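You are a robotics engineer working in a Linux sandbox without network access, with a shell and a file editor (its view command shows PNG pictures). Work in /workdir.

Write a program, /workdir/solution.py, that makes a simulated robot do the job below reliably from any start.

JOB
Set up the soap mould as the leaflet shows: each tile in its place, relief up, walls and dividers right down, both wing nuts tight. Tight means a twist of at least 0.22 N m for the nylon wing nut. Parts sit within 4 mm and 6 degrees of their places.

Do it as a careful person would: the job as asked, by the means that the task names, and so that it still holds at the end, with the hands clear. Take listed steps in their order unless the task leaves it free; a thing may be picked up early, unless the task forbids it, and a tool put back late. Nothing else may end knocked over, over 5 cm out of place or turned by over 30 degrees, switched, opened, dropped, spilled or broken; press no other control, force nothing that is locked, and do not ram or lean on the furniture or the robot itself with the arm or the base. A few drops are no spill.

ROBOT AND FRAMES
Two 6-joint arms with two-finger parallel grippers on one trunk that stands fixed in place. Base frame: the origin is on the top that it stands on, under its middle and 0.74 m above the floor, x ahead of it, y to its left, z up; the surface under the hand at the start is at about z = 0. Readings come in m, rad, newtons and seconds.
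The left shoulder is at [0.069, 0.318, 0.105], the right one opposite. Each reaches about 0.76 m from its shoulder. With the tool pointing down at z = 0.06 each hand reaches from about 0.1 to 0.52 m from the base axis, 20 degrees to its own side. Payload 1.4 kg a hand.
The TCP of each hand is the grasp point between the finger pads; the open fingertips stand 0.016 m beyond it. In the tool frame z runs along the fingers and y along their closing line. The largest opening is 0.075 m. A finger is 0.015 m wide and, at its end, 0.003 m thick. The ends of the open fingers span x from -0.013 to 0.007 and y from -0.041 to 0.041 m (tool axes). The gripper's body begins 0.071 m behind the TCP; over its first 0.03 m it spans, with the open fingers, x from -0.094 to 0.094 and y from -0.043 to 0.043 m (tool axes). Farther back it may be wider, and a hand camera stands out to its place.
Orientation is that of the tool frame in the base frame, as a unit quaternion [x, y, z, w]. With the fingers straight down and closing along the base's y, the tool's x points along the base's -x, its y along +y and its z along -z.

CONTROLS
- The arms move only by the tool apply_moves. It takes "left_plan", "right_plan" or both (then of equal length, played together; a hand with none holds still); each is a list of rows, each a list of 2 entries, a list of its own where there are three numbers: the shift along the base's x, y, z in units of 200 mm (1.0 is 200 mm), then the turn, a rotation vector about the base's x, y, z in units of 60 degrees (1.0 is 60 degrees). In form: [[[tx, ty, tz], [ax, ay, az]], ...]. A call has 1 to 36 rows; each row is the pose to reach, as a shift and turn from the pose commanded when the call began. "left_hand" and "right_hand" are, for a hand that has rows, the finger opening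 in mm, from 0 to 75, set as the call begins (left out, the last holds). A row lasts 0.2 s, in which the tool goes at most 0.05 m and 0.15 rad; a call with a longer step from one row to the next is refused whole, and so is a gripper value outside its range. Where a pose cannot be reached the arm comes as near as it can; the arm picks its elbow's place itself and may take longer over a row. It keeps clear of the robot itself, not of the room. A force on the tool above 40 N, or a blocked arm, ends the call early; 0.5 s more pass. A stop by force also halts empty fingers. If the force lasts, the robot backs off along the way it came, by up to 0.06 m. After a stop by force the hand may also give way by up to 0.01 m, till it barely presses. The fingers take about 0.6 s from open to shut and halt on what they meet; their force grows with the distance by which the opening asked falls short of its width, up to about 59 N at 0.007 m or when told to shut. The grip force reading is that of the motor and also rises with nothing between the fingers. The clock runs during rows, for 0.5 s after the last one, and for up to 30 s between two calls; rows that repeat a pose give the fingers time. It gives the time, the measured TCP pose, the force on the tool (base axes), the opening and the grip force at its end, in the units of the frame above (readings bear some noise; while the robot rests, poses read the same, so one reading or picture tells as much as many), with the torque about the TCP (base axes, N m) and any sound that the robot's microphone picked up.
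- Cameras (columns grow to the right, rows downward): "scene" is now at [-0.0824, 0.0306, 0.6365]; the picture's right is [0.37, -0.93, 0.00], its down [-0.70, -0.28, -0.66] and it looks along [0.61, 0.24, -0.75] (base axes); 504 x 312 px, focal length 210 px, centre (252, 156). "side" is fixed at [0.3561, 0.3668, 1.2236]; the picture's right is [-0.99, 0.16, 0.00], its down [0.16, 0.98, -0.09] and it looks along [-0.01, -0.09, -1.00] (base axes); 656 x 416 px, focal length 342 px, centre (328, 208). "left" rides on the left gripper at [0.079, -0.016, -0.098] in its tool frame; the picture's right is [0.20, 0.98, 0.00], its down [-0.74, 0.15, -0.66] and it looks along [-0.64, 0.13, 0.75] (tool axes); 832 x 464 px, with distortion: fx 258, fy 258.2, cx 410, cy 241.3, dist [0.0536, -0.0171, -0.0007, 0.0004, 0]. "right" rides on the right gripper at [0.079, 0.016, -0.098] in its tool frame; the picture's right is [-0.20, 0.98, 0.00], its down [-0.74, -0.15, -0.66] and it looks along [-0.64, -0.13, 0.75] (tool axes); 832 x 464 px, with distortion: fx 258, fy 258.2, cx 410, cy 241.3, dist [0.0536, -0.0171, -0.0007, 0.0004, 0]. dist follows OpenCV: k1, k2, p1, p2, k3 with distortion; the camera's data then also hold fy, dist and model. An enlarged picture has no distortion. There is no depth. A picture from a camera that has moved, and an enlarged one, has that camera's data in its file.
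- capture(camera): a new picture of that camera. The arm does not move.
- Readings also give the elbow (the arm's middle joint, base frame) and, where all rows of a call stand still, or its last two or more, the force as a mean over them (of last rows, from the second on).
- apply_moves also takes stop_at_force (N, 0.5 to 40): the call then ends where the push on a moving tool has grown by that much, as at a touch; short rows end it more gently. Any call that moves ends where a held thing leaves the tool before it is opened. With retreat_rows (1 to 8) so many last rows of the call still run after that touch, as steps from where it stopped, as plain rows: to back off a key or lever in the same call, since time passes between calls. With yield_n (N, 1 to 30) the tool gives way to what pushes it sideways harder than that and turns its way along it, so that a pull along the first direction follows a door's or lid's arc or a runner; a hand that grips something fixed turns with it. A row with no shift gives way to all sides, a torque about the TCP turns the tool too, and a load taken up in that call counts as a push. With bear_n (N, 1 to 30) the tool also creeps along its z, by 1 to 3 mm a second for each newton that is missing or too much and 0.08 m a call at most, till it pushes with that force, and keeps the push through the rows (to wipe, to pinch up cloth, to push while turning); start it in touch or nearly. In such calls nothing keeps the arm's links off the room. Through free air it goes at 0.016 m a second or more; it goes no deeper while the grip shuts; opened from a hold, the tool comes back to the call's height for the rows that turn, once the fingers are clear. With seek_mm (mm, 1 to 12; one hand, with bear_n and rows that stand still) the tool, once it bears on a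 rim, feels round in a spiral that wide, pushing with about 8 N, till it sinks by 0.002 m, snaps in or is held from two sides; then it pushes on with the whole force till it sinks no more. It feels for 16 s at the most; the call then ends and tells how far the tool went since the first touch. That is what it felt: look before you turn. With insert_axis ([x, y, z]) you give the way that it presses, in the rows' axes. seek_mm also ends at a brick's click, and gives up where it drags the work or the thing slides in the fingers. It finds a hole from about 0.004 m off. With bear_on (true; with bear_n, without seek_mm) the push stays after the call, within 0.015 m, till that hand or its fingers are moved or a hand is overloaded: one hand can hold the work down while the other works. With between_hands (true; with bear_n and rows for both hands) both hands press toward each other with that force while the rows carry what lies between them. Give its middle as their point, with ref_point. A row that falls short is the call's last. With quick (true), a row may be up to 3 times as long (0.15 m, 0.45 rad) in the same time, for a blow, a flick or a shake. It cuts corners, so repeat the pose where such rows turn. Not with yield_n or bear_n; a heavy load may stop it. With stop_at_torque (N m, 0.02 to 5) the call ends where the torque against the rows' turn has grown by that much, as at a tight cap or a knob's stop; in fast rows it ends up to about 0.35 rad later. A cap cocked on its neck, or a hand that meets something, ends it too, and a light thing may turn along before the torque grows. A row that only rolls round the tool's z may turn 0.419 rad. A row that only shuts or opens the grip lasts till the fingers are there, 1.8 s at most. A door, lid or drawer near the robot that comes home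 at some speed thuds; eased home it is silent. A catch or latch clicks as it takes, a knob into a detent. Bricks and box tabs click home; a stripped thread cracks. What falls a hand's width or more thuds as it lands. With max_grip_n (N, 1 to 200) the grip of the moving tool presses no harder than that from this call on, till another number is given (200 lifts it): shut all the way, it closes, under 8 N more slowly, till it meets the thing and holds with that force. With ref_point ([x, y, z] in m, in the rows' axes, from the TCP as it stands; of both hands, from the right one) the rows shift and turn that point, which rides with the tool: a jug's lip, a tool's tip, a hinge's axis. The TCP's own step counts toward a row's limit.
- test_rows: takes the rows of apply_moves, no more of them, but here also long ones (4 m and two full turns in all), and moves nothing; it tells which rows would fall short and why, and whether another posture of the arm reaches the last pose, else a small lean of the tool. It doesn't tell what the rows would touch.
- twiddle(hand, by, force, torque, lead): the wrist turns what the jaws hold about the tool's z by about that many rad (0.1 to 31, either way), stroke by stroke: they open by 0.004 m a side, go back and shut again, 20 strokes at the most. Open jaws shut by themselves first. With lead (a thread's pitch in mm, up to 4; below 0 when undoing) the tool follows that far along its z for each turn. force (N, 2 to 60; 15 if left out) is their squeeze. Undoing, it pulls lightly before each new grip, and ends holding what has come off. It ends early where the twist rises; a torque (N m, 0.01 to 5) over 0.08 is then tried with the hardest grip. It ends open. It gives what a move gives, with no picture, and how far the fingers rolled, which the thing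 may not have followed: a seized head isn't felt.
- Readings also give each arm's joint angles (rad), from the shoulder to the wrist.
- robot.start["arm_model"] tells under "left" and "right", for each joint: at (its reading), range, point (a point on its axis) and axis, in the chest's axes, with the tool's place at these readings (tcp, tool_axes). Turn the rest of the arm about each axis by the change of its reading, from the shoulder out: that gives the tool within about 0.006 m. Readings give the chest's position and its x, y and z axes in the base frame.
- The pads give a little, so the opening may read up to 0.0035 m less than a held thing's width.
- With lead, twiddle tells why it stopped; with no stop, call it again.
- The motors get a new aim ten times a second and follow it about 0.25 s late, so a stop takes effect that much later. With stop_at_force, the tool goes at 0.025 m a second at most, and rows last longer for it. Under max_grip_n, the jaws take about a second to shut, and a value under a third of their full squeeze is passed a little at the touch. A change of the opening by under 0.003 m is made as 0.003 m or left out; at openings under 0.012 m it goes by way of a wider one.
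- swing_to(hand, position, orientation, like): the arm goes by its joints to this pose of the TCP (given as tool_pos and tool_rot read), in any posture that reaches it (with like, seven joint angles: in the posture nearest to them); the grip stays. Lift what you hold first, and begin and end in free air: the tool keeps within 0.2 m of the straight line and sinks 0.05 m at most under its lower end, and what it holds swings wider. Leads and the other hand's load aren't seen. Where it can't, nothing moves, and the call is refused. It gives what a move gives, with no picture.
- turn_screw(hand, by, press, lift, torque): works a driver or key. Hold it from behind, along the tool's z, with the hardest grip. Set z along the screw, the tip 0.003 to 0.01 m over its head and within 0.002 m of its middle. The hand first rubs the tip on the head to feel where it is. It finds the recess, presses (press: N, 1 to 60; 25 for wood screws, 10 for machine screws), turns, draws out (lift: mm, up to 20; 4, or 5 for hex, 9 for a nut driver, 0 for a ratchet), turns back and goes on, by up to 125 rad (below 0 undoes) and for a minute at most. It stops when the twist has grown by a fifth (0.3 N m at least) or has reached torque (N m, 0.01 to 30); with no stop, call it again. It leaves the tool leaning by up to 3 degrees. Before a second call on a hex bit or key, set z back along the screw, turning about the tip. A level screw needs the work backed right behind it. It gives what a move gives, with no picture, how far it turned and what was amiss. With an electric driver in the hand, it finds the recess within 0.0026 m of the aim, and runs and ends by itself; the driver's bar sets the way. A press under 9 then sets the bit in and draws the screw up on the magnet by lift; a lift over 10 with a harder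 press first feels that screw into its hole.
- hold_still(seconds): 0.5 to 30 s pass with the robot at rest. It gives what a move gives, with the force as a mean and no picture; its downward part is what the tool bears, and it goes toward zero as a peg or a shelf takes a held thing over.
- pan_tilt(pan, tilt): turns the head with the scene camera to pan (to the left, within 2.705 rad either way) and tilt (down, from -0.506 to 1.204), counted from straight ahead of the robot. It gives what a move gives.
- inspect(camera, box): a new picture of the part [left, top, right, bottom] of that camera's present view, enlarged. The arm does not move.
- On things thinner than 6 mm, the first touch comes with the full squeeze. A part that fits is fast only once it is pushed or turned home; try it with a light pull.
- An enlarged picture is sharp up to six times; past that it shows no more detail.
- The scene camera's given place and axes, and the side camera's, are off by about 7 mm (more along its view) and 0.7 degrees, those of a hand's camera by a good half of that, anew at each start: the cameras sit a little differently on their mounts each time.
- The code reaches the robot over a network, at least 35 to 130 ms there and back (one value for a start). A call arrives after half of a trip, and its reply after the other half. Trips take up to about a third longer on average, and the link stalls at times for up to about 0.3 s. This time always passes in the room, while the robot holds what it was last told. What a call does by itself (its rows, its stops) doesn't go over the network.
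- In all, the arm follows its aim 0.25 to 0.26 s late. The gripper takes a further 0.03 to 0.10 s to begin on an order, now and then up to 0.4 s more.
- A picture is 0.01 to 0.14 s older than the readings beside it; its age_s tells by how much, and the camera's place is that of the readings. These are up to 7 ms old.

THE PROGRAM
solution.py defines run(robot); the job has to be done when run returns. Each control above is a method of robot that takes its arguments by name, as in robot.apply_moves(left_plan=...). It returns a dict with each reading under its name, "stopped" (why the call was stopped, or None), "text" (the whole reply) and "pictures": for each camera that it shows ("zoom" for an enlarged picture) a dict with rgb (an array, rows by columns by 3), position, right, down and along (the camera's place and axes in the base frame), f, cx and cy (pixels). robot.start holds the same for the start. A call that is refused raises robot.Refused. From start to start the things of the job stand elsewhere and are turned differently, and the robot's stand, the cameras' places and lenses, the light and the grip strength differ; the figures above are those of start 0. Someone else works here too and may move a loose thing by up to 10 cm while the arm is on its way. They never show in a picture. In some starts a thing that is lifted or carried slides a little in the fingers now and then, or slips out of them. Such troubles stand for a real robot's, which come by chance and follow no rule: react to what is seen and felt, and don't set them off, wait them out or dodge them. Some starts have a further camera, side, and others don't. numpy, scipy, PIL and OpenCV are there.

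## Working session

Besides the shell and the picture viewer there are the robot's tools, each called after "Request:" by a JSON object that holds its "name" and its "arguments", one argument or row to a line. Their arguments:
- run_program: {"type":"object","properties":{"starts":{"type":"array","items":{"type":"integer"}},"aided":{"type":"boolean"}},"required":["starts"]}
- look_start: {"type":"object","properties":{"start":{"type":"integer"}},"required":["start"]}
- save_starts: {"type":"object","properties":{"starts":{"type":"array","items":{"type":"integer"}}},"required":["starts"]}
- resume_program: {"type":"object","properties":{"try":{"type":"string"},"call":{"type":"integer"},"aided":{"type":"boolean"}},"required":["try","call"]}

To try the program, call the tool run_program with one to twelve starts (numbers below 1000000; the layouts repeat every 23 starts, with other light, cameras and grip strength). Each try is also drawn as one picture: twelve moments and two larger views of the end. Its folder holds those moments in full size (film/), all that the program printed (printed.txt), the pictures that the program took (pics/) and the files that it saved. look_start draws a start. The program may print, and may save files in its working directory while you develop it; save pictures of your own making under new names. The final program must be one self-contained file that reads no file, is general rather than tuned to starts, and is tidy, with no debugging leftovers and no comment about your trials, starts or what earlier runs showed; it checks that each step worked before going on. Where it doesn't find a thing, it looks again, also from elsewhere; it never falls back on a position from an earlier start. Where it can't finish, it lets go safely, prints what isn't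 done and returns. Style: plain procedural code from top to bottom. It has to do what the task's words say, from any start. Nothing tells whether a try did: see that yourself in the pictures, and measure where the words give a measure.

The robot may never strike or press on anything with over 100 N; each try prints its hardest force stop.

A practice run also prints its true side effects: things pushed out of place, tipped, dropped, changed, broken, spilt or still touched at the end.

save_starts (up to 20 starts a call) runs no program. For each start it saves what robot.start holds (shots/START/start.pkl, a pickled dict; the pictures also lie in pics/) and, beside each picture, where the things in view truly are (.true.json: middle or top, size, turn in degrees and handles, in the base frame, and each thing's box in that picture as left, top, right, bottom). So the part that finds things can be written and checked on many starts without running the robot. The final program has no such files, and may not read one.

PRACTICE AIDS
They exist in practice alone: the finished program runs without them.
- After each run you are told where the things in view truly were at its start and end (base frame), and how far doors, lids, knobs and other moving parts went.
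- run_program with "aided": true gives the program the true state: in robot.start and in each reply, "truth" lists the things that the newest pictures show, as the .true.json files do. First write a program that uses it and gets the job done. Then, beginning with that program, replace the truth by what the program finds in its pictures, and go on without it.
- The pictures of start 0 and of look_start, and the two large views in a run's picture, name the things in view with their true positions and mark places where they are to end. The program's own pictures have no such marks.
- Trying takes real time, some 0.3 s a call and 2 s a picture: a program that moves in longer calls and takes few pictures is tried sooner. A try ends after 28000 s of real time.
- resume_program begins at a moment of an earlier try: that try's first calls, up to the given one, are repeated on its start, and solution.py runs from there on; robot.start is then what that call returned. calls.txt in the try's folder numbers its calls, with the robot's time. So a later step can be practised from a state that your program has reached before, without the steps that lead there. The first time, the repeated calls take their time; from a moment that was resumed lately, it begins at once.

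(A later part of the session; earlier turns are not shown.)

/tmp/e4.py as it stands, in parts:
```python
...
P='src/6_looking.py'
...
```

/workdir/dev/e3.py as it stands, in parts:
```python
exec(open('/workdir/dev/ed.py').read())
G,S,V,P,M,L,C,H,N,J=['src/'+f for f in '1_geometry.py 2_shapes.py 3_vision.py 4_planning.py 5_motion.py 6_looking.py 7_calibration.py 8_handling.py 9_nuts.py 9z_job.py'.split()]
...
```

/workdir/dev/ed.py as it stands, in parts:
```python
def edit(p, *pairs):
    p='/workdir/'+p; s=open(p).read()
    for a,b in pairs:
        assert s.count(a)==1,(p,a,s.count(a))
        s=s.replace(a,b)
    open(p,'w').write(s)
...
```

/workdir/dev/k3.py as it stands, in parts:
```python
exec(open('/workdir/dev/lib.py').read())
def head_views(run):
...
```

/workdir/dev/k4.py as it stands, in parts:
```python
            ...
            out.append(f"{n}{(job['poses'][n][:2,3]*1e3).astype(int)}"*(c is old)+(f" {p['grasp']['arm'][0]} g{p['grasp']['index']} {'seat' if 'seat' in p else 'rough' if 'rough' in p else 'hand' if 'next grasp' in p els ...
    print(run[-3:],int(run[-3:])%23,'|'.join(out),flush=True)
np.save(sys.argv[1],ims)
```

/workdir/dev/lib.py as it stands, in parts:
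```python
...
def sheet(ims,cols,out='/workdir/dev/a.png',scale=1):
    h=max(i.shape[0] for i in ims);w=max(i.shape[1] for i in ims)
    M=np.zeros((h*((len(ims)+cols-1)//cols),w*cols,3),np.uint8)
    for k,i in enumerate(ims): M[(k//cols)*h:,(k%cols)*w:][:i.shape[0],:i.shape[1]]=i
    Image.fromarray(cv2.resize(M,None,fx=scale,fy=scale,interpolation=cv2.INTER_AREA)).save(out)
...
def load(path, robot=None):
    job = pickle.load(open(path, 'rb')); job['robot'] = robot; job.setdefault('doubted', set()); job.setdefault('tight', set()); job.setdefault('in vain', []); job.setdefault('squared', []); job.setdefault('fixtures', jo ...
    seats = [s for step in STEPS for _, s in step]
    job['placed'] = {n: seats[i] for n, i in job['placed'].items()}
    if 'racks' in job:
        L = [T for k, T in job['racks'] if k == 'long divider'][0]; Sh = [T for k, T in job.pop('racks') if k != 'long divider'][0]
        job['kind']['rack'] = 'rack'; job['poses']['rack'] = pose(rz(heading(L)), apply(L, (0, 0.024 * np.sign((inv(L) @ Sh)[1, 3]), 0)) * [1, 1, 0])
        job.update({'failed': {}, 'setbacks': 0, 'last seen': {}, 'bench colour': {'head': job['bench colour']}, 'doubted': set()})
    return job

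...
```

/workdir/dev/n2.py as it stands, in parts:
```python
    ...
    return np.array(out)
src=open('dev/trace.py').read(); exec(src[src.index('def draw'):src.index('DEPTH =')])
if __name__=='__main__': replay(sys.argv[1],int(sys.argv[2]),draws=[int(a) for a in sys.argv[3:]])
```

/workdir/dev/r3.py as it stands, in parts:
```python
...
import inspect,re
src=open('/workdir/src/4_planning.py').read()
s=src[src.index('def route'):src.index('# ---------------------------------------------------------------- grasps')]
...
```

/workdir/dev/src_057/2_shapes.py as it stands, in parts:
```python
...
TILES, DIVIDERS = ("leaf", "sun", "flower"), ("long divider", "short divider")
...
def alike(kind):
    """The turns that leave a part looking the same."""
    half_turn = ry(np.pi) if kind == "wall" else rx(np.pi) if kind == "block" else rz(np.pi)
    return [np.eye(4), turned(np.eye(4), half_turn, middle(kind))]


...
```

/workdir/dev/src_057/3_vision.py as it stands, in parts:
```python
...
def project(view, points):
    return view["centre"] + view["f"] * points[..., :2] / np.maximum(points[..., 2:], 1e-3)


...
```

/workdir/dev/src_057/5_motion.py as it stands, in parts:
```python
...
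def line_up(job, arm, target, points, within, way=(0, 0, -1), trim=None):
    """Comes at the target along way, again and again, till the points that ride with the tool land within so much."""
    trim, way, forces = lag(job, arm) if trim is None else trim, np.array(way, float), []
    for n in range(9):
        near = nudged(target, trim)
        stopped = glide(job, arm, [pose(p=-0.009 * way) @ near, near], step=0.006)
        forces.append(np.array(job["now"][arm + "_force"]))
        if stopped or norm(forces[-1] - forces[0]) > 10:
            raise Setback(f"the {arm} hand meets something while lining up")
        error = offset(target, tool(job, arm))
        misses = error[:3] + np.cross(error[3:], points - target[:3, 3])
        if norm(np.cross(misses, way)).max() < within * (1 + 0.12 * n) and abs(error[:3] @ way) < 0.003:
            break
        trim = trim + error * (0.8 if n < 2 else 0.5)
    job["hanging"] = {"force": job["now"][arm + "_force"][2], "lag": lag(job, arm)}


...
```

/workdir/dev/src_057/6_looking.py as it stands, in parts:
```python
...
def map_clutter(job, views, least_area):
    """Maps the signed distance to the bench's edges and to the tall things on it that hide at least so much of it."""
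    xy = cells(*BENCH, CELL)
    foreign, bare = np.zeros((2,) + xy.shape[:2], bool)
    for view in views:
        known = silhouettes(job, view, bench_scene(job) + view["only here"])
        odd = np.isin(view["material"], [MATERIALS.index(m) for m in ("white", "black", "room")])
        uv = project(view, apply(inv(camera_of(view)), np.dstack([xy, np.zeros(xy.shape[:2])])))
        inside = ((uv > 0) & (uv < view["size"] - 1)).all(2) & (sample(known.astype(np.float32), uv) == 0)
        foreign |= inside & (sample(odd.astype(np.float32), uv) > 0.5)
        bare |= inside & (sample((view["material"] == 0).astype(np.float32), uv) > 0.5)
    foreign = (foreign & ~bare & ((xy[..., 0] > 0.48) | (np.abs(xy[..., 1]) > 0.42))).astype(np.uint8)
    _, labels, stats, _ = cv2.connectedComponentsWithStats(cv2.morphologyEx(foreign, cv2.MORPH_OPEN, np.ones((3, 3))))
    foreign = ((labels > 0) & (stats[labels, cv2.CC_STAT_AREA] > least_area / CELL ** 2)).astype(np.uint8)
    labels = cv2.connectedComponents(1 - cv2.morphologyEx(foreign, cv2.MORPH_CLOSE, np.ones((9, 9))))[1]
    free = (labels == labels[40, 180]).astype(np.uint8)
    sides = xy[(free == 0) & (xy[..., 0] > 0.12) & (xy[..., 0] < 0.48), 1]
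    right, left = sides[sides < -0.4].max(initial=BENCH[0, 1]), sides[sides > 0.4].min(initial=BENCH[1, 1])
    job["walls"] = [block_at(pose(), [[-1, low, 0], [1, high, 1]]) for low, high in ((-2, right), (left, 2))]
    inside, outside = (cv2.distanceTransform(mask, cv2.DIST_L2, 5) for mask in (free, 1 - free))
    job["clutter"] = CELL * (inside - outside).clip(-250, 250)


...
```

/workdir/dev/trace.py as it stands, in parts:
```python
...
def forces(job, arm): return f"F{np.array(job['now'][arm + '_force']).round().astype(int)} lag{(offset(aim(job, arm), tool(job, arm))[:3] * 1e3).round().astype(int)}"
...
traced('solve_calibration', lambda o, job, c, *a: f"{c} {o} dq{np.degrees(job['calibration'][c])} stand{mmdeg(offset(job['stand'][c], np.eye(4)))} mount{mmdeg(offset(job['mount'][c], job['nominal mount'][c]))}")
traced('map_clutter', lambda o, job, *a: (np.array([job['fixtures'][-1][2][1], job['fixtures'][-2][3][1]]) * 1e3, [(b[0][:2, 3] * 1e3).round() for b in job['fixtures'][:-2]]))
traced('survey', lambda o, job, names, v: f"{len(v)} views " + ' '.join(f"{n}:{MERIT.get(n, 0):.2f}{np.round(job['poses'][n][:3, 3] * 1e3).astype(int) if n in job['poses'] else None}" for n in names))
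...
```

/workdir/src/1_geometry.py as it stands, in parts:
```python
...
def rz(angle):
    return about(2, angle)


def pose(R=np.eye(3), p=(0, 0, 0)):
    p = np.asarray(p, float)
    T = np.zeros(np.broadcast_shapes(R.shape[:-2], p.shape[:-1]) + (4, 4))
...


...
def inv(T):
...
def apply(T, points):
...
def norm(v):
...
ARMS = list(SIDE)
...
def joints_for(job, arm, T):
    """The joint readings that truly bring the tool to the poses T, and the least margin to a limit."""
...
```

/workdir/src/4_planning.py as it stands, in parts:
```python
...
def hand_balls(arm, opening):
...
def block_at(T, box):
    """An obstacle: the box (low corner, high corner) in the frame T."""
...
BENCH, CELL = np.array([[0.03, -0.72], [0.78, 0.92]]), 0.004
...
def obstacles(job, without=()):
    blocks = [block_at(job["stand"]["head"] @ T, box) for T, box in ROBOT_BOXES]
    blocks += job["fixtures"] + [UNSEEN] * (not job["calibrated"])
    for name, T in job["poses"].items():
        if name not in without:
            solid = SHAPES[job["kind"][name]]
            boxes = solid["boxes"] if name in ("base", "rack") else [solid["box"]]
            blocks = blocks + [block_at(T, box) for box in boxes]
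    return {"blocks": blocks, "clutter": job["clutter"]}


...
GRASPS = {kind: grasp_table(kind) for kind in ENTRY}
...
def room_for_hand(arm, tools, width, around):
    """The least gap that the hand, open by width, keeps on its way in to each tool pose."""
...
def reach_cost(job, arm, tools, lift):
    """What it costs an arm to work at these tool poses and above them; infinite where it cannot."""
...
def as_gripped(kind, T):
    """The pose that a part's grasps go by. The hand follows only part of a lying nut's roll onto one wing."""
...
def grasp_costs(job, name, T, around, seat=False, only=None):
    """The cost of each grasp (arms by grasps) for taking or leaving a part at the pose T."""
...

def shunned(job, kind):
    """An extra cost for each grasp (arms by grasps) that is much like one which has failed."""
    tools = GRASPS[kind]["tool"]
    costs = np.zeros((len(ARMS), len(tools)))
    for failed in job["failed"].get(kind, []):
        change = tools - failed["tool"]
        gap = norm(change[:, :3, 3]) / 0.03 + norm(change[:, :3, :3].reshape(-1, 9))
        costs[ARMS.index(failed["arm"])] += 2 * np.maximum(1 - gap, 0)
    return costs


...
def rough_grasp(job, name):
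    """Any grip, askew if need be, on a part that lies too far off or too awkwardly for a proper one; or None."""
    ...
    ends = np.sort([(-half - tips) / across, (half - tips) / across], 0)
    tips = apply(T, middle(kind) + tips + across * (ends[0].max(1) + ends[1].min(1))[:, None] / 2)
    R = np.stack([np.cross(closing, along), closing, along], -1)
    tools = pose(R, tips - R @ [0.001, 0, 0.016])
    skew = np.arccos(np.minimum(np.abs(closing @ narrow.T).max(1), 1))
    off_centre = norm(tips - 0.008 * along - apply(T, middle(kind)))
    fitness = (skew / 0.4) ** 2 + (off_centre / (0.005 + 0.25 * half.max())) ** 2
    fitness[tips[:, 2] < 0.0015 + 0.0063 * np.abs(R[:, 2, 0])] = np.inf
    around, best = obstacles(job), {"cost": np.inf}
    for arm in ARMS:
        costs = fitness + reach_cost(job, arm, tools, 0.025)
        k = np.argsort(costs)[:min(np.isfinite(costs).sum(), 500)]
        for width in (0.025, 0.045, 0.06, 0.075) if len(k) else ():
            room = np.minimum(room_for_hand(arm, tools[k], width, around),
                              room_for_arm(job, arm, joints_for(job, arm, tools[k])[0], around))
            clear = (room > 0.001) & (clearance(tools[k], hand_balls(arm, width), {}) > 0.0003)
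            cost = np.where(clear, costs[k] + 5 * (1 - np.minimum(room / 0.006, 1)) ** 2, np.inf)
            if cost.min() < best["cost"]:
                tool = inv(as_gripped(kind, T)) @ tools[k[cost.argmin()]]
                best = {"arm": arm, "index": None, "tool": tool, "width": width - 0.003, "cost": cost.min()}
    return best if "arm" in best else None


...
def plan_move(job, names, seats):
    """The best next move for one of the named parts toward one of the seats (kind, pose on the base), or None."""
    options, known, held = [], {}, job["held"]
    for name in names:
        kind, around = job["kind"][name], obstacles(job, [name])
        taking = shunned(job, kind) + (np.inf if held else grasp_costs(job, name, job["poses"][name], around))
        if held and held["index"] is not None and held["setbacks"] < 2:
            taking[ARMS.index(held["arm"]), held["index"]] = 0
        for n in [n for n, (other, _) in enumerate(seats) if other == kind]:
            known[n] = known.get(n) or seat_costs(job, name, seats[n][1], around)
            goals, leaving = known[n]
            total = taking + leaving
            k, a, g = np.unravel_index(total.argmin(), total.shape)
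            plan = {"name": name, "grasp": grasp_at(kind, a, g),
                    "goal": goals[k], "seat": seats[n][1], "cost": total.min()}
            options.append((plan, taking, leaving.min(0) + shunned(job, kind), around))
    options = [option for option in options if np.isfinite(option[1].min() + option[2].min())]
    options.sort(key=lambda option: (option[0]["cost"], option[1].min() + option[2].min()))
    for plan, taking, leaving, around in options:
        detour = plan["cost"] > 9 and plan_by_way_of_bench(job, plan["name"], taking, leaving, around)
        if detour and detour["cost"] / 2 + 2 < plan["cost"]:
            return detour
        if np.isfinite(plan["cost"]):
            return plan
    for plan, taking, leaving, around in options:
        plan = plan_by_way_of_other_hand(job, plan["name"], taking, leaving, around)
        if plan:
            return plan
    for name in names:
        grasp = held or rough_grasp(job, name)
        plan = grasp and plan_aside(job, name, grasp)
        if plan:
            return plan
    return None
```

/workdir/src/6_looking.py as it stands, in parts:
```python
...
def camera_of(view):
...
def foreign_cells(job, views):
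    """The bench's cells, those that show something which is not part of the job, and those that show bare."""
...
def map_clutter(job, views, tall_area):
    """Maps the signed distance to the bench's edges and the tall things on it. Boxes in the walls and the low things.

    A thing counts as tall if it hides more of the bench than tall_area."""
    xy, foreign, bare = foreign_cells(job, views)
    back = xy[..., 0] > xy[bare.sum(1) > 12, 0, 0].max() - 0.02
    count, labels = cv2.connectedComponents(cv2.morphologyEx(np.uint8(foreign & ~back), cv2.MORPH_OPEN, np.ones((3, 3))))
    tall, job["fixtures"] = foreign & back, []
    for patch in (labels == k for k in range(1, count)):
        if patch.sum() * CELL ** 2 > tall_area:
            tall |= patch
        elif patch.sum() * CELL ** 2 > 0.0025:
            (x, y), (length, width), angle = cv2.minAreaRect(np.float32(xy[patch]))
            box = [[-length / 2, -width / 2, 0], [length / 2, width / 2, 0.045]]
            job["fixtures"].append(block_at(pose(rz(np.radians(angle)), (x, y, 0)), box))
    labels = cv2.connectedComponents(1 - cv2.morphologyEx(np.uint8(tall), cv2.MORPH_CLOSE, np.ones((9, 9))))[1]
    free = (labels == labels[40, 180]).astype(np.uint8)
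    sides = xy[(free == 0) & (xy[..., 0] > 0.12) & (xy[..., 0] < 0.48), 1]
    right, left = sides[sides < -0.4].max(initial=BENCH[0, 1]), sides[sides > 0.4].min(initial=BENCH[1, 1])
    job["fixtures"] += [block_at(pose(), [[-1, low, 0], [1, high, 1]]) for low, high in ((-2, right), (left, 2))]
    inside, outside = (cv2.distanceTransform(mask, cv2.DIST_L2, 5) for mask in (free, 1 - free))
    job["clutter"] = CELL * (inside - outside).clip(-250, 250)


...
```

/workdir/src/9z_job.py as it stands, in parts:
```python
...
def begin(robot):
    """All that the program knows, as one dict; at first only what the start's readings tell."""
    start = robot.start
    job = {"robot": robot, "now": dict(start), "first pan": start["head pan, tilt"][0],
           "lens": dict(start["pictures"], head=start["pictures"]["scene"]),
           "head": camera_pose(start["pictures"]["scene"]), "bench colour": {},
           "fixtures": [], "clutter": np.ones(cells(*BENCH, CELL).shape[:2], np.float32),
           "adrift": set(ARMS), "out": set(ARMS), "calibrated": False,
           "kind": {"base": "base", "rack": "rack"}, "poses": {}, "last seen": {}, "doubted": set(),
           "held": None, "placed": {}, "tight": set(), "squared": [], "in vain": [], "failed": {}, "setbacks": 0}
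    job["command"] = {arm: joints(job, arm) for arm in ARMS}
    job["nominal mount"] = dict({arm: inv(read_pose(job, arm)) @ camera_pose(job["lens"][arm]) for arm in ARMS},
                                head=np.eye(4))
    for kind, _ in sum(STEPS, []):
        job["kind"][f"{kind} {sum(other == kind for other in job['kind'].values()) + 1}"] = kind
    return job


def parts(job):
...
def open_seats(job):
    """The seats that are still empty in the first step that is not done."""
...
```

View /workdir/dev/a.png

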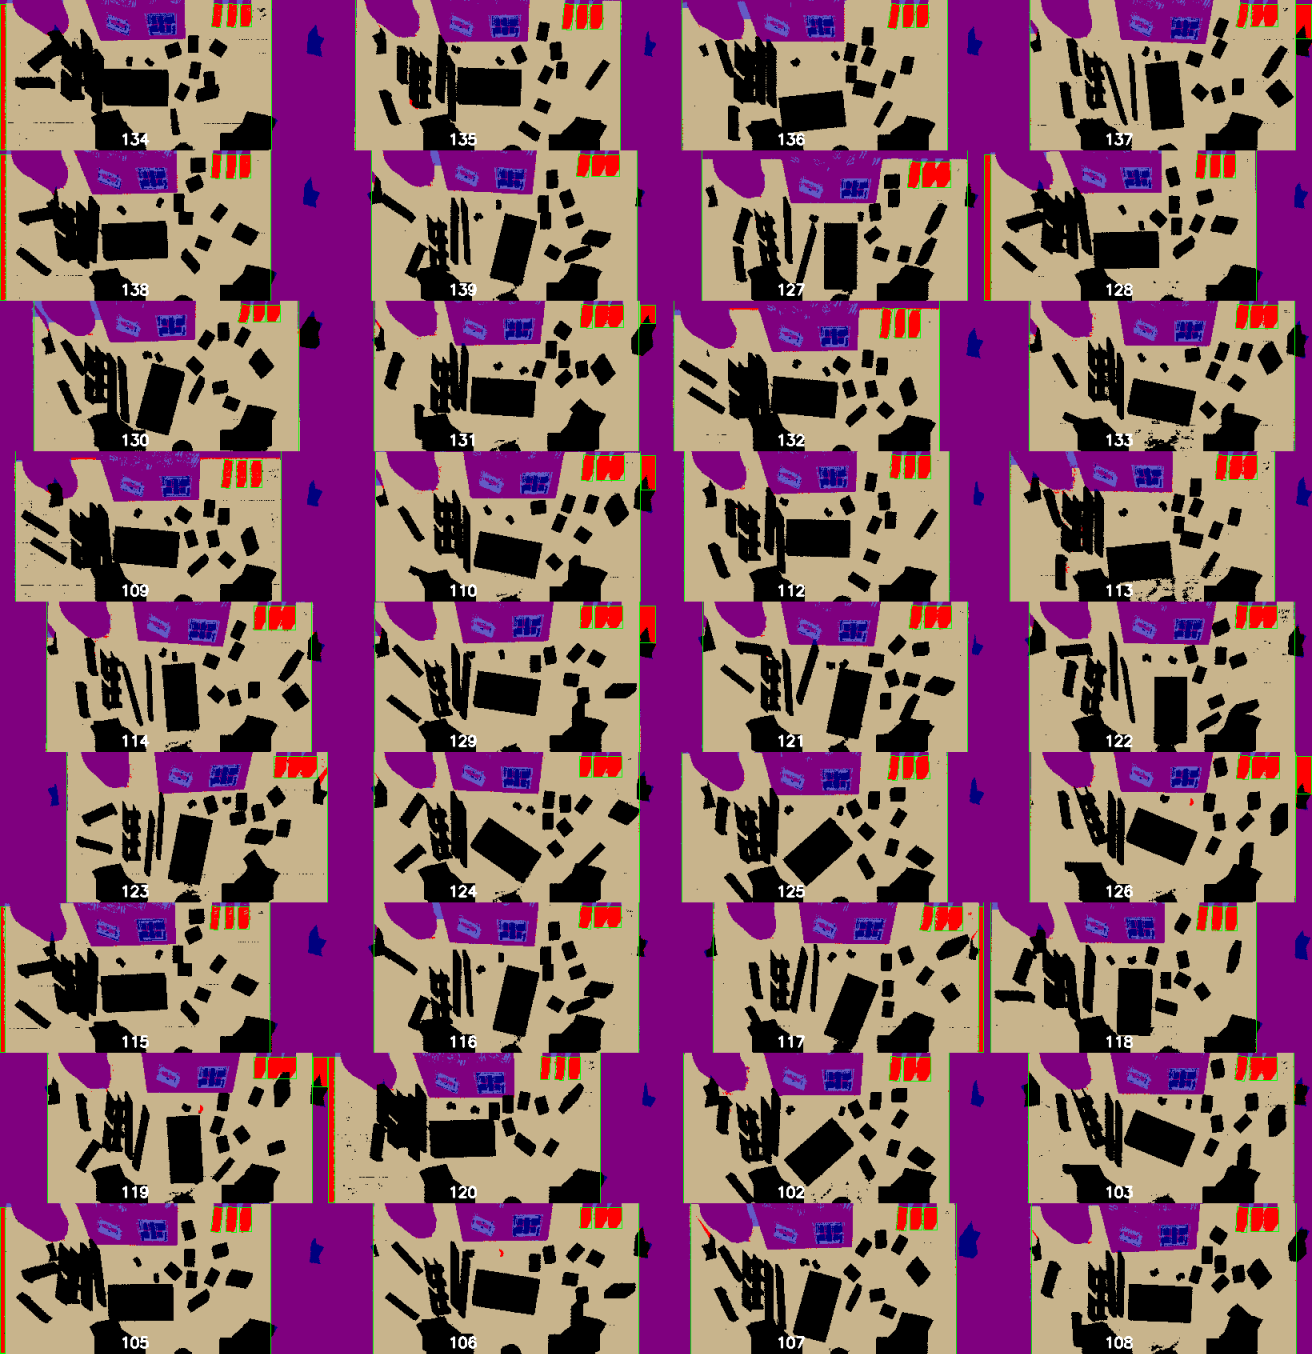

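```bash
cd /workdir && python - <<'E'
exec(open('/workdir/dev/ed.py').read())
edit('src/6_looking.py',
("        if patch.sum() * CELL ** 2 > tall_area:\n","        if patch.sum() * CELL ** 2 > tall_area or patch[:, [0, -1]].any():\n"),
("    count, labels = cv2.connectedComponents(cv2.morphologyEx(np.uint8(foreign & ~back), cv2.MORPH_OPEN, np.ones((3, 3))))\n",
"    patches = cv2.morphologyEx(np.uint8(foreign & ~back), cv2.MORPH_OPEN, np.ones((3, 3)))\n    count, labels = cv2.connectedComponents(patches)\n"),
("A thing counts as tall if it hides more of the bench than tall_area.","A thing counts as tall if it hides more of the bench than tall_area, or reaches beyond the map's sides."))
E
cat > dev/k6.py <<'E'
__name__='x'
exec(open('/workdir/dev/k3.py').read())
ims=[]
for run in ('054_start115','064_start138'):
    job,views=head_views(run); old=dict(job)
    map_clutter(job,views,0.025)
    n='flower 2'; tiles=[n for n in parts(job) if job['kind'][n] in TILES]
    poses={k:T for k,T in job['poses'].items() if k==n or k not in tiles}
    old['poses']=job['poses']=poses
    g=rough_grasp(old,n); T=job['poses'][n]@g['tool']; print(T.round(3),g['width'],g['cost'], joints_for(job,'right',T))
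    for b in job['fixtures'][:-2]: print(b[0][:3,3],b[1], room_for_hand('right',T[None],g['width']+0.003,{'blocks':[b]})*1e3)
    print('clutter',room_for_hand('right',T[None],g['width']+0.003,{'clutter':job['clutter']})*1e3,room_for_hand('right',T[None],g['width']+0.003,{'clutter':old['clutter']})*1e3)
    print(rough_grasp(job,n))
    xy,f,b=foreign_cells(job,views)
    im=np.zeros(f.shape+(3,),np.uint8); im[b]=(200,180,140); im[f]=(255,0,0)
    im[job['clutter']<=0]=im[job['clutter']<=0]*0.5+np.array((0,0,127))
    im=cv2.resize(im,None,fx=8,fy=8,interpolation=0)
    px=lambda P:np.int32(((P[:,:2]-BENCH[0])/CELL*8+4)[:,::-1].round())
    for B,half,_,_ in job['fixtures']:
        cv2.polylines(im,[px(apply(B,np.array([(-1,-1,0),(1,-1,0),(1,1,0),(-1,1,0)])*half))],True,(0,255,0))
    Bl=hand_balls('right',g['width']); P=apply(T,Bl[:,:3])
    for p,r,z in zip(px(P),Bl[:,3],P[:,2]): cv2.circle(im,tuple(map(int,p)),int(r/CELL*8)+1,(255,255,255) if z-r>0.045 else (0,0,255))
    ims.append(im[::-1,::-1][:600,1700:2500])
    v=views[0]; u=project(v,apply(inv(camera_of(v)),[[0.7,-0.12,0]]))[0].astype(int)
    ims.append(cv2.resize(v['rgb'][max(u[1]-75,0):u[1]+75,u[0]-100:u[0]+100].astype(np.uint8),None,fx=4,fy=4))
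sheet(ims,2)
E
python dev/k6.py
```

```text
[[-0.64 -0.28  0.72  0.68]
 [-0.19  0.96  0.21 -0.07]
 [-0.75  0.   -0.66  0.02]
 [ 0.    0.    0.    1.  ]] 0.072 7.862929097671582 (array([ 0.36,  1.1 ,  0.75,  0.43,  1.63, -0.  ]), np.float64(0.10599761681019715))
[ 0.7  -0.3   0.02] [0.03 0.06 0.02] [12.]
[ 0.7  -0.23  0.02] [0.02 0.06 0.02] [12.]
[ 0.7  -0.16  0.02] [0.02 0.06 0.02] [-1.36]
clutter [12.] [12.]
None
[[-0.64 -0.28  0.72  0.68]
 [-0.19  0.96  0.21 -0.07]
 [-0.75 -0.   -0.66  0.02]
 [ 0.    0.    0.    1.  ]] 0.072 7.223506317850599 (array([ 0.36,  1.1 ,  0.75,  0.43,  1.62, -0.01]), np.float64(0.1465844226502624))
[ 0.7  -0.31  0.02] [0.03 0.06 0.02] [12.]
[ 0.7  -0.24  0.02] [0.02 0.06 0.02] [12.]
[ 0.7  -0.16  0.02] [0.02 0.06 0.02] [-0.53]
clutter [12.] [12.]
None
```

View /workdir/dev/a.png

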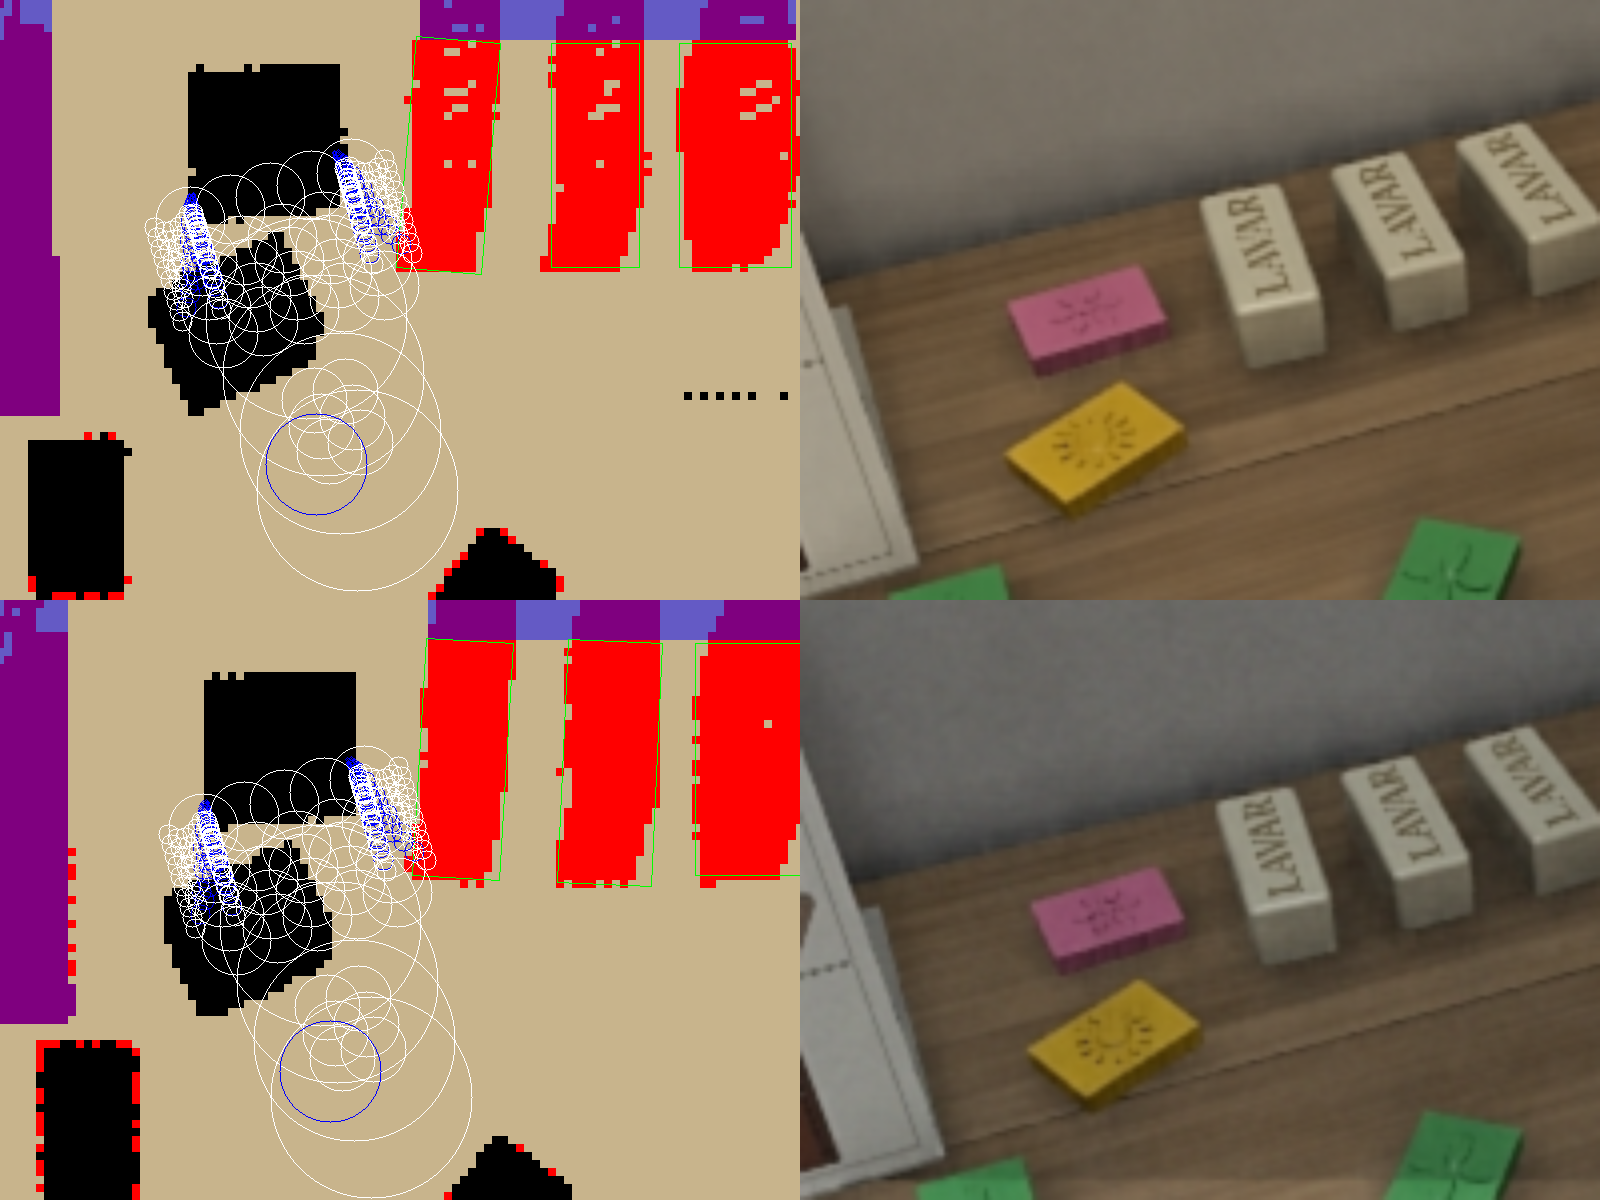

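```bash
cd /workdir && python - <<'E'
exec(open('/workdir/dev/ed.py').read())
edit('src/6_looking.py',
('tall, job["fixtures"] = foreign & back, []','tall, job["low things"] = foreign & back, []'),
('''            box = [[-length / 2, -width / 2, 0], [length / 2, width / 2, 0.045]]
            job["fixtures"].append(block_at(pose(rz(np.radians(angle)), (x, y, 0)), box))
''','''            half = [length / 2 - 0.002, width / 2 - 0.002, 0.04]
            job["low things"].append(block_at(pose(rz(np.radians(angle)), (x, y, 0)), np.outer([-1, 1], half)))
'''),
('job["fixtures"] += [block_at(pose()','job["walls"] = [block_at(pose()'))
edit('src/9z_job.py',('"fixtures": [], "clutter"','"walls": [], "low things": [], "clutter"'))
edit('src/4_planning.py',('job["fixtures"]','job["walls"] + job["low things"]'),
('grasp = held or rough_grasp(job, name)\n','grasp = held or rough_grasp(job, name) or rough_grasp({**job, "low things": []}, name)\n'))
edit('dev/trace.py',("(np.array([job['fixtures'][-1][2][1], job['fixtures'][-2][3][1]]) * 1e3, [(b[0][:2, 3] * 1e3).round() for b in job['fixtures'][:-2]])","(np.array([job['walls'][1][2][1], job['walls'][0][3][1]]) * 1e3, [(b[0][:2, 3] * 1e3).round() for b in job['low things']])"),
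("job.setdefault('fixtures', job.get('walls'))","job.setdefault('low things', [])"))
edit('dev/lib.py',("job.setdefault('fixtures', job.get('walls'))","job.setdefault('low things', [])"))
edit('dev/k4.py',("in job['fixtures']:","in job['low things']+job['walls']:"),("'|'.join(out),","'|'.join(out),[round(1e3*(a[k][1]-b[k][1])) for a,b,k in zip(old['walls'],job['walls'],(3,2))],len(job['low things']),"))
E
(python dev/k4.py /tmp/k4a runs/064* runs/057* runs/053* > dev/o1.txt 2>&1 &) ; python dev/k4.py /tmp/k4b runs/056* runs/054* runs/052* > dev/o2.txt 2>&1; sleep 15; cat dev/o1.txt dev/o2.txt | sort -k2n | cut -c1-110
```

```text
115 0 flower 2[700 -64] r gNone rough 7.9| r gNone rough 8.5 [-4, 0] 3
138 0 flower 2[697 -71] r gNone rough 7.2| r gNone rough 7.2 [0, 0] 3
116 1 flower 2[ 629 -210] r g549 seat 3.8| r g549 seat 3.8 [-4, 0] 2
139 1 flower 2[ 627 -199] r g21 seat 3.8| r g21 seat 3.8 [0, 0] 2
117 2 sun 2[ 508 -328] r g561 seat 2.2| r g561 seat 2.2 [0, 0] 2
118 3 flower 2[665 -74] r gNone rough 5.1| r gNone rough 5.1 [0, 0] 3
119 4 flower 2[ 554 -357] r g555 seat 2.8| r g560 seat 2.7 [-4, 0] 2
120 5 sun 1[532 -59] l g547 seat 5.8| l g547 seat 5.8 [0, 0] 3
121 6 sun 2[ 557 -283] r g15 seat 2.8| r g15 seat 2.8 [0, 0] 2
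122 7 sun 2[ 641 -264] r gNone rough 5.2| r gNone rough 5.2 [0, 0] 2
123 8 flower 2[ 549 -457] r g555 seat 2.9| r g555 seat 2.9 [0, 0] 1
124 9 leaf 2[ 533 -183] r g555 seat 3.5| r g555 seat 3.5 [0, 0] 2
102 10 flower 1[ 561 -295] r g1121 seat 4.7| r g1121 seat 4.7 [0, 0] 2
125 10 flower 1[ 560 -287] r g1121 seat 4.7| r g1121 seat 4.7 [0, -4] 3
103 11 sun 2[ 692 -247] r g29 seat 6.2| r g29 seat 6.2 [0, 0] 2
126 11 sun 2[ 696 -261] r g541 seat 6.2| r g541 seat 6.2 [0, -4] 2
127 12 flower 1[ 617 -257] r g1115 seat 7.3| r g1115 seat 7.3 [0, 4] 2
105 13 sun 2[637 -24] r g541 seat 6.4| r g541 seat 6.4 [0, 0] 3
128 13 sun 2[638 -26] r g541 seat 6.6| r g541 seat 6.6 [0, -4] 3
106 14 sun 2[ 525 -314] r g9 seat 2.2| r g9 seat 2.2 [0, 0] 2
129 14 sun 2[ 515 -317] r g9 seat 2.2| r g9 seat 2.2 [-4, 0] 2
107 15 sun 2[ 591 -203] r g549 seat 4.0| r g549 seat 4.0 [0, 0] 3
130 15 sun 2[ 617 -196] r g549 seat 4.0| r g549 seat 4.0 [0, 0] 3
108 16 flower 2[ 610 -251] r g543 seat 5.0| r g543 seat 5.0 [4, 4] 2
131 16 flower 2[ 623 -252] r g543 seat 5.0| r g543 seat 5.0 [-4, 0] 2
109 17 sun 2[ 487 -127] r g555 seat 3.0| r g555 seat 3.1 [0, 0] 3
132 17 sun 2[ 484 -138] r g15 seat 3.3| r g15 seat 3.3 [0, 0] 3
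110 18 sun 2[ 510 -278] r g561 seat 2.2| r g561 seat 2.2 [0, 0] 2
133 18 sun 2[ 519 -269] r g561 seat 2.2| r g561 seat 2.2 [0, 0] 2
134 19 sun 2[552 -47] r g547 seat 4.9| r g547 seat 4.9 [0, -4] 3
112 20 flower 2[ 618 -154] r g543 seat 5.0| r g543 seat 5.0 [-4, 0] 3
135 20 flower 2[ 614 -154] r g23 seat 5.1| r g23 seat 5.1 [0, 0] 3
113 21 sun 2[ 590 -138] r g549 seat 3.7| r g549 seat 3.7 [0, 0] 2
136 21 sun 2[ 589 -138] r g549 seat 3.7| r g549 seat 3.7 [0, -4] 3
114 22 flower 1[ 628 -270] r gNone rough 3.6| r gNone rough 3.6 [0, 0] 2
137 22 flower 2[ 633 -261] r gNone rough 3.0| r gNone rough 3.9 [0, -4] 2
```

```bash
cd /workdir && cat runs/05[2-7]*/trace.txt runs/064*/trace.txt | grep ' line_up \[' | sed 's/.*lag\[//; s/\]//' | awk '{d=sqrt($1*$1+$2*$2+$3*$3); h[int(d/3)*3]++} END{for(k in h) print k, h[k]}' | sort -n | tr '\n' ';'; echo; grep -H ' line_up \[' runs/05[2-7]*/trace.txt runs/064*/trace.txt | awk '{s=$0; sub(/.*lag\[/,"",s); sub(/\]/,"",s); split(s,a," "); if (a[1]^2+a[2]^2+a[3]^2>17^2) print}' | cut -c6-140; cat src/9_nuts.py
```

```text
0 959;3 1109;6 344;9 29;12 1;57 1;72 1;
064_start137/trace.txt:195 line_up [5.2 0.9 7.2 0.5 -1.7 0.4] F[1 -2 11] lag[-23 4 -53]
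064_start137/trace.txt:256 line_up [4.4 1.9 9.2 0.8 -1.9 0.4] F[-2 0 11] lag[-26 -7 -68]

# ---------------------------------------------------------------- screwing a nut down

# Half open, the fingers straddle the nut's hub and push both wings round; wide open, they clear the wings.
STRADDLE, CLEAR_OF_WINGS = 0.019, 0.062
STROKE, WING_LAG, RAISED, ASKEW = np.radians(200), 0.56, 0.009, np.radians(3)
TIGHT = 0.36


def stroke_poses(stroke, yaws):
    R = stroke["lean"] @ rz(yaws) @ DOWN
    return pose(R, stroke["centre"] - R @ [-0.002, -0.001, 0.016])


def plan_stroke(job, name):
    """The arm, its lean and its first and last heading for a stroke to the right about the nut's stud."""
    around, yaws, options = obstacles(job, [name]), np.arange(72) * np.pi / 36, []
    centre = apply(job["poses"]["base"], np.r_[job["placed"][name][:2, 3], (CLEAT_TOP + 6.5) / 1000])
    leans = [np.zeros(3)] + [rz(way * np.pi / 4) @ [size, 0, 0] for size in (0.07, 0.14, 0.2) for way in range(8)]
    for arm in ARMS:
        for lean in leans:
            stroke = {"arm": arm, "centre": centre, "lean": rot(lean),
                      "trim": np.zeros(6), "press": -0.001, "idle": [0.08], "snug": False}
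            tools = stroke_poses(stroke, yaws)
            q, margin = joints_for(job, arm, tools)
            room = clearance(shift(0, 0, RAISED) @ tools, hand_balls(arm, CLEAR_OF_WINGS), around)
            margin = np.minimum(margin, 20 * np.minimum(room, room_for_arm(job, arm, q, around)))
            worst = np.min([np.roll(margin, k) for k in range(round(STROKE / yaws[1]) + 1)], 0)
            merit, first = min(worst.max(), 0.14) - 0.25 * norm(lean), yaws[worst.argmax()]
            tried = sum(arm == other["arm"] and norm(rotvec(other["lean"]) - lean) < 0.1
                        for other in job["failed"].get("stroke", []))
            options += [(merit - 0.2 * tried, dict(stroke, first=first, last=first - STROKE))] * int(merit > -0.15)
    if not options:
        raise Setback("no hand has room to turn the wing nut")
    return best_of(options)[1]


def stroke_yaw(job, stroke):
    """The hand's present heading, counted on from the middle of the stroke."""
    middle_yaw = (stroke["first"] + stroke["last"]) / 2
    return middle_yaw + heading(rz(-middle_yaw) @ stroke["lean"].T @ aim(job, stroke["arm"])[:3, :3] @ DOWN)


def too_high(job, stroke):
    return (tool(job, stroke["arm"]) - stroke_poses(stroke, stroke_yaw(job, stroke)))[2, 3]


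def sweep(job, stroke, yaw, jaws=None, lift=0.0, **options):
    """Sets the jaws, then turns the hand about the stud to a heading. Shortens a stroke that is out of reach."""
    arm, start = stroke["arm"], stroke_yaw(job, stroke)
    yaws = np.linspace(start, yaw, int(abs(yaw - start) / 0.13) + 2)
    path = list(joints_for(job, arm, pose(p=stroke["trim"][:3] + [0, 0, lift]) @ stroke_poses(stroke, yaws))[0])
    stopped = play(job, arm, [job["command"][arm]] * (0 if jaws is None else 4) + path, jaws, **options)
    if stopped != OUT_OF_REACH:
        return stopped
    end = "last" if yaw < start else "first"
    stroke[end] = stroke_yaw(job, stroke) + 0.05 * np.sign(start - yaw)
    if stroke["first"] - stroke["last"] < 1.8:
        job["failed"].setdefault("stroke", []).append(stroke)
        raise Setback(f"the {arm} hand has too little room to turn the wing nut")
    return sweep(job, stroke, stroke[end], lift=lift)


def open_up(job, stroke):
    """Takes the fingers off the wings, and opens them wide only where a leaning hand's lower tip misses the cleat."""
    sweep(job, stroke, stroke_yaw(job, stroke), STRADDLE + 0.012, RAISED)
    set_jaws(job, stroke["arm"], CLEAR_OF_WINGS)


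def on_stud(job, seat, height, yaw):
    """The pose of a nut on the stud of a seat, so high over the cleat."""
    return pose(rz(yaw), apply(job["poses"]["base"], np.r_[seat[:2, 3], CLEAT_TOP / 1000 + height]))


def read_nut(job, arm, name):
    """Fits where the hand is, and how far the nut has turned and sunk on its stud. Gives its height over the cleat."""
    view = look(job, arm, outline(job, name, margin=0.02))
    scene, before = scene_now(job)
    others = [other for other in mould(job) if other != name]
    calibrated = tool_for(dict(job, joint_error=job["calibration"]), arm, joints(job, arm))
    likely = nudged(calibrated, offset(before[arm], calibrated) * [1, 1, 0.5, 0, 0, 1])
    priors = [prior(arm, None, likely, (3, 3, 1.5), (0.15, 0.15, 0.5))]
    priors += [belief(job, other, before) for other in others[1:]]
    for spread in (0, 3, 8):
        poses = (search([view], scene, before, [arm], set(others), spread, spread / 10, before[name])
                 if spread else before)
        result, tries = fit([view], scene, poses, priors, set(others)), []
        for turn, height in [(turn, height) for turn in (0, 0.8, -0.8, 1.6) for height in (0.0015, 0.005)]:
            if turn == 0 or best_of(tries)[0] < 0.8:
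                poses = dict(result["poses"],
                             **{name: on_stud(job, job["placed"][name], height, heading(before[name]) + turn)})
                poses = search([view], scene, poses, [name], {name}, (0.3, 0.3, 1.2), (0.5, 0.5, 15))
                alone = fit([view], scene, poses, [belief(job, name, poses)], {name}, (4, 3), 3.0)
                tries.append((shows(job, alone, name), alone))
        merit, alone = best_of(tries)
        if min(merit, total_share(result, others)) > 0.6 - 0.1 * (spread == 8):
            adopt(job, alone, others + [name], arm)
            return (inv(job["poses"]["base"]) @ job["poses"][name])[2, 3] - CLEAT_TOP / 1000
    raise Setback("the wing nut is not seen on its stud")


def turn_nut(job, stroke, snug):
    """Takes the nut round to the stroke's end, in small steps once it is snug. Gives True as soon as it is tight."""
    arm, jaws, press = stroke["arm"], STRADDLE, stroke["press"]
    for _ in range(40):
        if snug:
            press = np.clip(press + too_high(job, stroke) / 2, -0.003, 0.012)
            yaw = max(stroke_yaw(job, stroke) - 0.13 * (jaws is None), stroke["last"])
            stopped = sweep(job, stroke, yaw, jaws, -press)
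        else:
            stopped = sweep(job, stroke, stroke["last"], jaws, -press, stop_at_torque=0.2)
        torque, jaws = job["now"][arm + "_wrist_torque"][2], None
        twist = torque - np.median(stroke["idle"])
        if norm(offset(aim(job, arm), tool(job, arm))[:2] - stroke["trim"][:2]) > 0.013:
            raise Setback("the fingers have slid off the wing nut")
        if twist > TIGHT and (job["now"][arm + "_finger_force"] > 6 or twist > TIGHT + 0.2):
            return True
        if stroke_yaw(job, stroke) < stroke["last"] + 0.02:
            break
        snug |= "torque" in (stopped or "")
    stroke["press"] = np.clip(press + 0.6 * (too_high(job, stroke) + 0.001), -0.004, 0.006)
    stroke["snug"] = twist > 0.13
    stroke["idle"] += [torque] * (not stroke["snug"])
    return False


def askew_cleat(job, name):
    """The cleat under a nut, if it has been dragged round and has not defied being set square; else None."""
    for cleat, seat in job["placed"].items():
        if job["kind"][cleat] == "cleat" and seat[0, 3] * job["placed"][name][0, 3] > 0:
            swung = heading(inv(job["poses"]["base"]) @ job["poses"][cleat])
            if abs(np.sin(swung)) > ASKEW and job["squared"].count(cleat) < 3:
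                return cleat
    return None


def square_up(job, name):
    """Swings a cleat back about its stud, by shutting the fingers on it where it should be."""
    job["squared"].append(name)
    seat, around = job["placed"][name], obstacles(job, [name])
    goal, far_out = job["poses"]["base"] @ seat, np.abs(GRASPS["cleat"]["tool"][:, 1, 3]) > 0.035
    costs = grasp_costs(job, name, goal, around, only=np.array([far_out & GRASPS["cleat"]["upright"]] * len(ARMS)))
    if np.isfinite(costs.min()):
        grasp = grasp_at("cleat", *np.unravel_index(costs.argmin(), costs.shape))
        arm, jaws = grasp["arm"], grasp["width"] + 0.024
        travel_to(job, arm, goal @ grasp["tool"] @ BACK_OFF, jaws)
        locate(job, arm, name, goal)
        job["poses"][name] = job["poses"]["base"] @ seat
        grip(job, name, grasp)
        job["held"] = None
        set_jaws(job, arm, jaws)
        glide(job, arm, [aim(job, arm) @ BACK_OFF], step=0.008)
        locate(job, arm, name, goal)


def screw_down(job, name):
    """Turns a nut that sits on its stud, stroke by stroke, till it is tight or has dragged the cleat askew."""
    stroke = plan_stroke(job, name)
    arm = stroke["arm"]
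    travel_to(job, arm, shift(0, 0, 0.03) @ stroke_poses(stroke, stroke["first"]), CLEAR_OF_WINGS)
    job["doubted"].add(name)
    height = read_nut(job, arm, name)
    job["doubted"].remove(name)
    stroke["trim"] = lag(job, arm)
    for n in range(24):
        if askew_cleat(job, name):
            move_by(job, arm, z=0.04)
            return
        behind = (heading(job["poses"][name]) - stroke["first"]) % np.pi
        yaw = stroke["first"] + (behind - np.pi) * (behind > (1.75 if n else 0.6))
        sweep(job, stroke, yaw, lift=RAISED if n else 0.03)
        start = stroke_poses(stroke, stroke_yaw(job, stroke))
        start[2, 3] += abs(start[2, 1]) * CLEAR_OF_WINGS / 2
        line_up(job, arm, start, stroke["centre"][None], 0.0015, trim=stroke["trim"] if n else None)
        stroke["trim"] = lag(job, arm)
        tight = turn_nut(job, stroke, stroke["snug"] or height < 0.0013)
        job["poses"][name] = pose(rz(heading(tool(job, arm)) + WING_LAG), job["poses"][name][:3, 3])
        open_up(job, stroke)
        if tight:
            height = min(height, read_nut(job, arm, name))
            if height < 0.0025:
                job["tight"].add(name)
                break
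            sweep(job, stroke, stroke["first"], STRADDLE)
            open_up(job, stroke)
        sweep(job, stroke, stroke["first"], lift=RAISED)
        height = min(height, read_nut(job, arm, name))
    move_by(job, arm, z=0.04)
    if name not in job["tight"]:
        raise Setback("the wing nut does not go down to the cleat")
```

```bash
cd /workdir && python - <<'E'
exec(open('/workdir/dev/ed.py').read())
edit('src/5_motion.py',
('''        if stopped or norm(forces[-1] - forces[0]) > 10:
''','''        if stopped or norm(forces[-1] - forces[0]) > 10 or (n and norm(trim[:3]) > 0.022):
'''))
edit('src/4_planning.py',
('''def shunned(job, kind):
    """An extra cost for each grasp (arms by grasps) that is much like one which has failed."""
    tools = GRASPS[kind]["tool"]
''','''def shunned(job, kind, tools):
    """An extra cost for each grasp (arms by tool poses on the part) that is much like one which has failed."""
'''),
('''        change = tools - failed["tool"]
        gap = norm(change[:, :3, 3]) / 0.03 + norm(change[:, :3, :3].reshape(-1, 9))
''','''        change = tools - np.array([turn @ failed["tool"] for turn in alike(kind)])[:, None]
        gap = (norm(change[..., :3, 3]) / 0.03 + norm(norm(change[..., :3, :3]))).min(0)
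'''),
('''    around, best = obstacles(job), {"cost": np.inf}
    for arm in ARMS:
        costs = fitness + reach_cost(job, arm, tools, 0.025)
''','''    around, on_part, best = obstacles(job), inv(as_gripped(kind, T)) @ tools, {"cost": np.inf}
    for arm, extra in zip(ARMS, shunned(job, kind, on_part)):
        costs = fitness + extra + reach_cost(job, arm, tools, 0.025)
'''),
('''                tool = inv(as_gripped(kind, T)) @ tools[k[cost.argmin()]]
''','''                tool = on_part[k[cost.argmin()]]
'''),
('''        taking = shunned(job, kind) + (np.inf if held else grasp_costs(job, name, job["poses"][name], around))
''','''        extra = shunned(job, kind, GRASPS[kind]["tool"])
        taking = extra + (np.inf if held else grasp_costs(job, name, job["poses"][name], around))
'''),
("leaving.min(0) + shunned(job, kind), around","leaving.min(0) + extra, around"))
E
awk 'length>120{print FILENAME": "FNR}' src/*.py; dev/build.sh; python - <<'E'
exec(open('/workdir/dev/lib.py').read())
job=load('runs/064_start137/state_0217.pkl'); print(job['failed'].keys()); p=plan_move(job,['flower 2'],open_seats(job)); print(p['grasp'])
E
```

```text
2911 solution.py
dict_keys(['flower'])
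{'arm': 'right', 'index': None, 'tool': array([[-0.74, -0.27,  0.61, -0.  ],
       [-0.2 ,  0.96,  0.18, -0.  ],
       [-0.64,  0.01, -0.77,  0.02],
       [ 0.  ,  0.  ,  0.  ,  1.  ]]), 'width': 0.056999999999999995, 'cost': np.float64(3.8071337842970694)}
```

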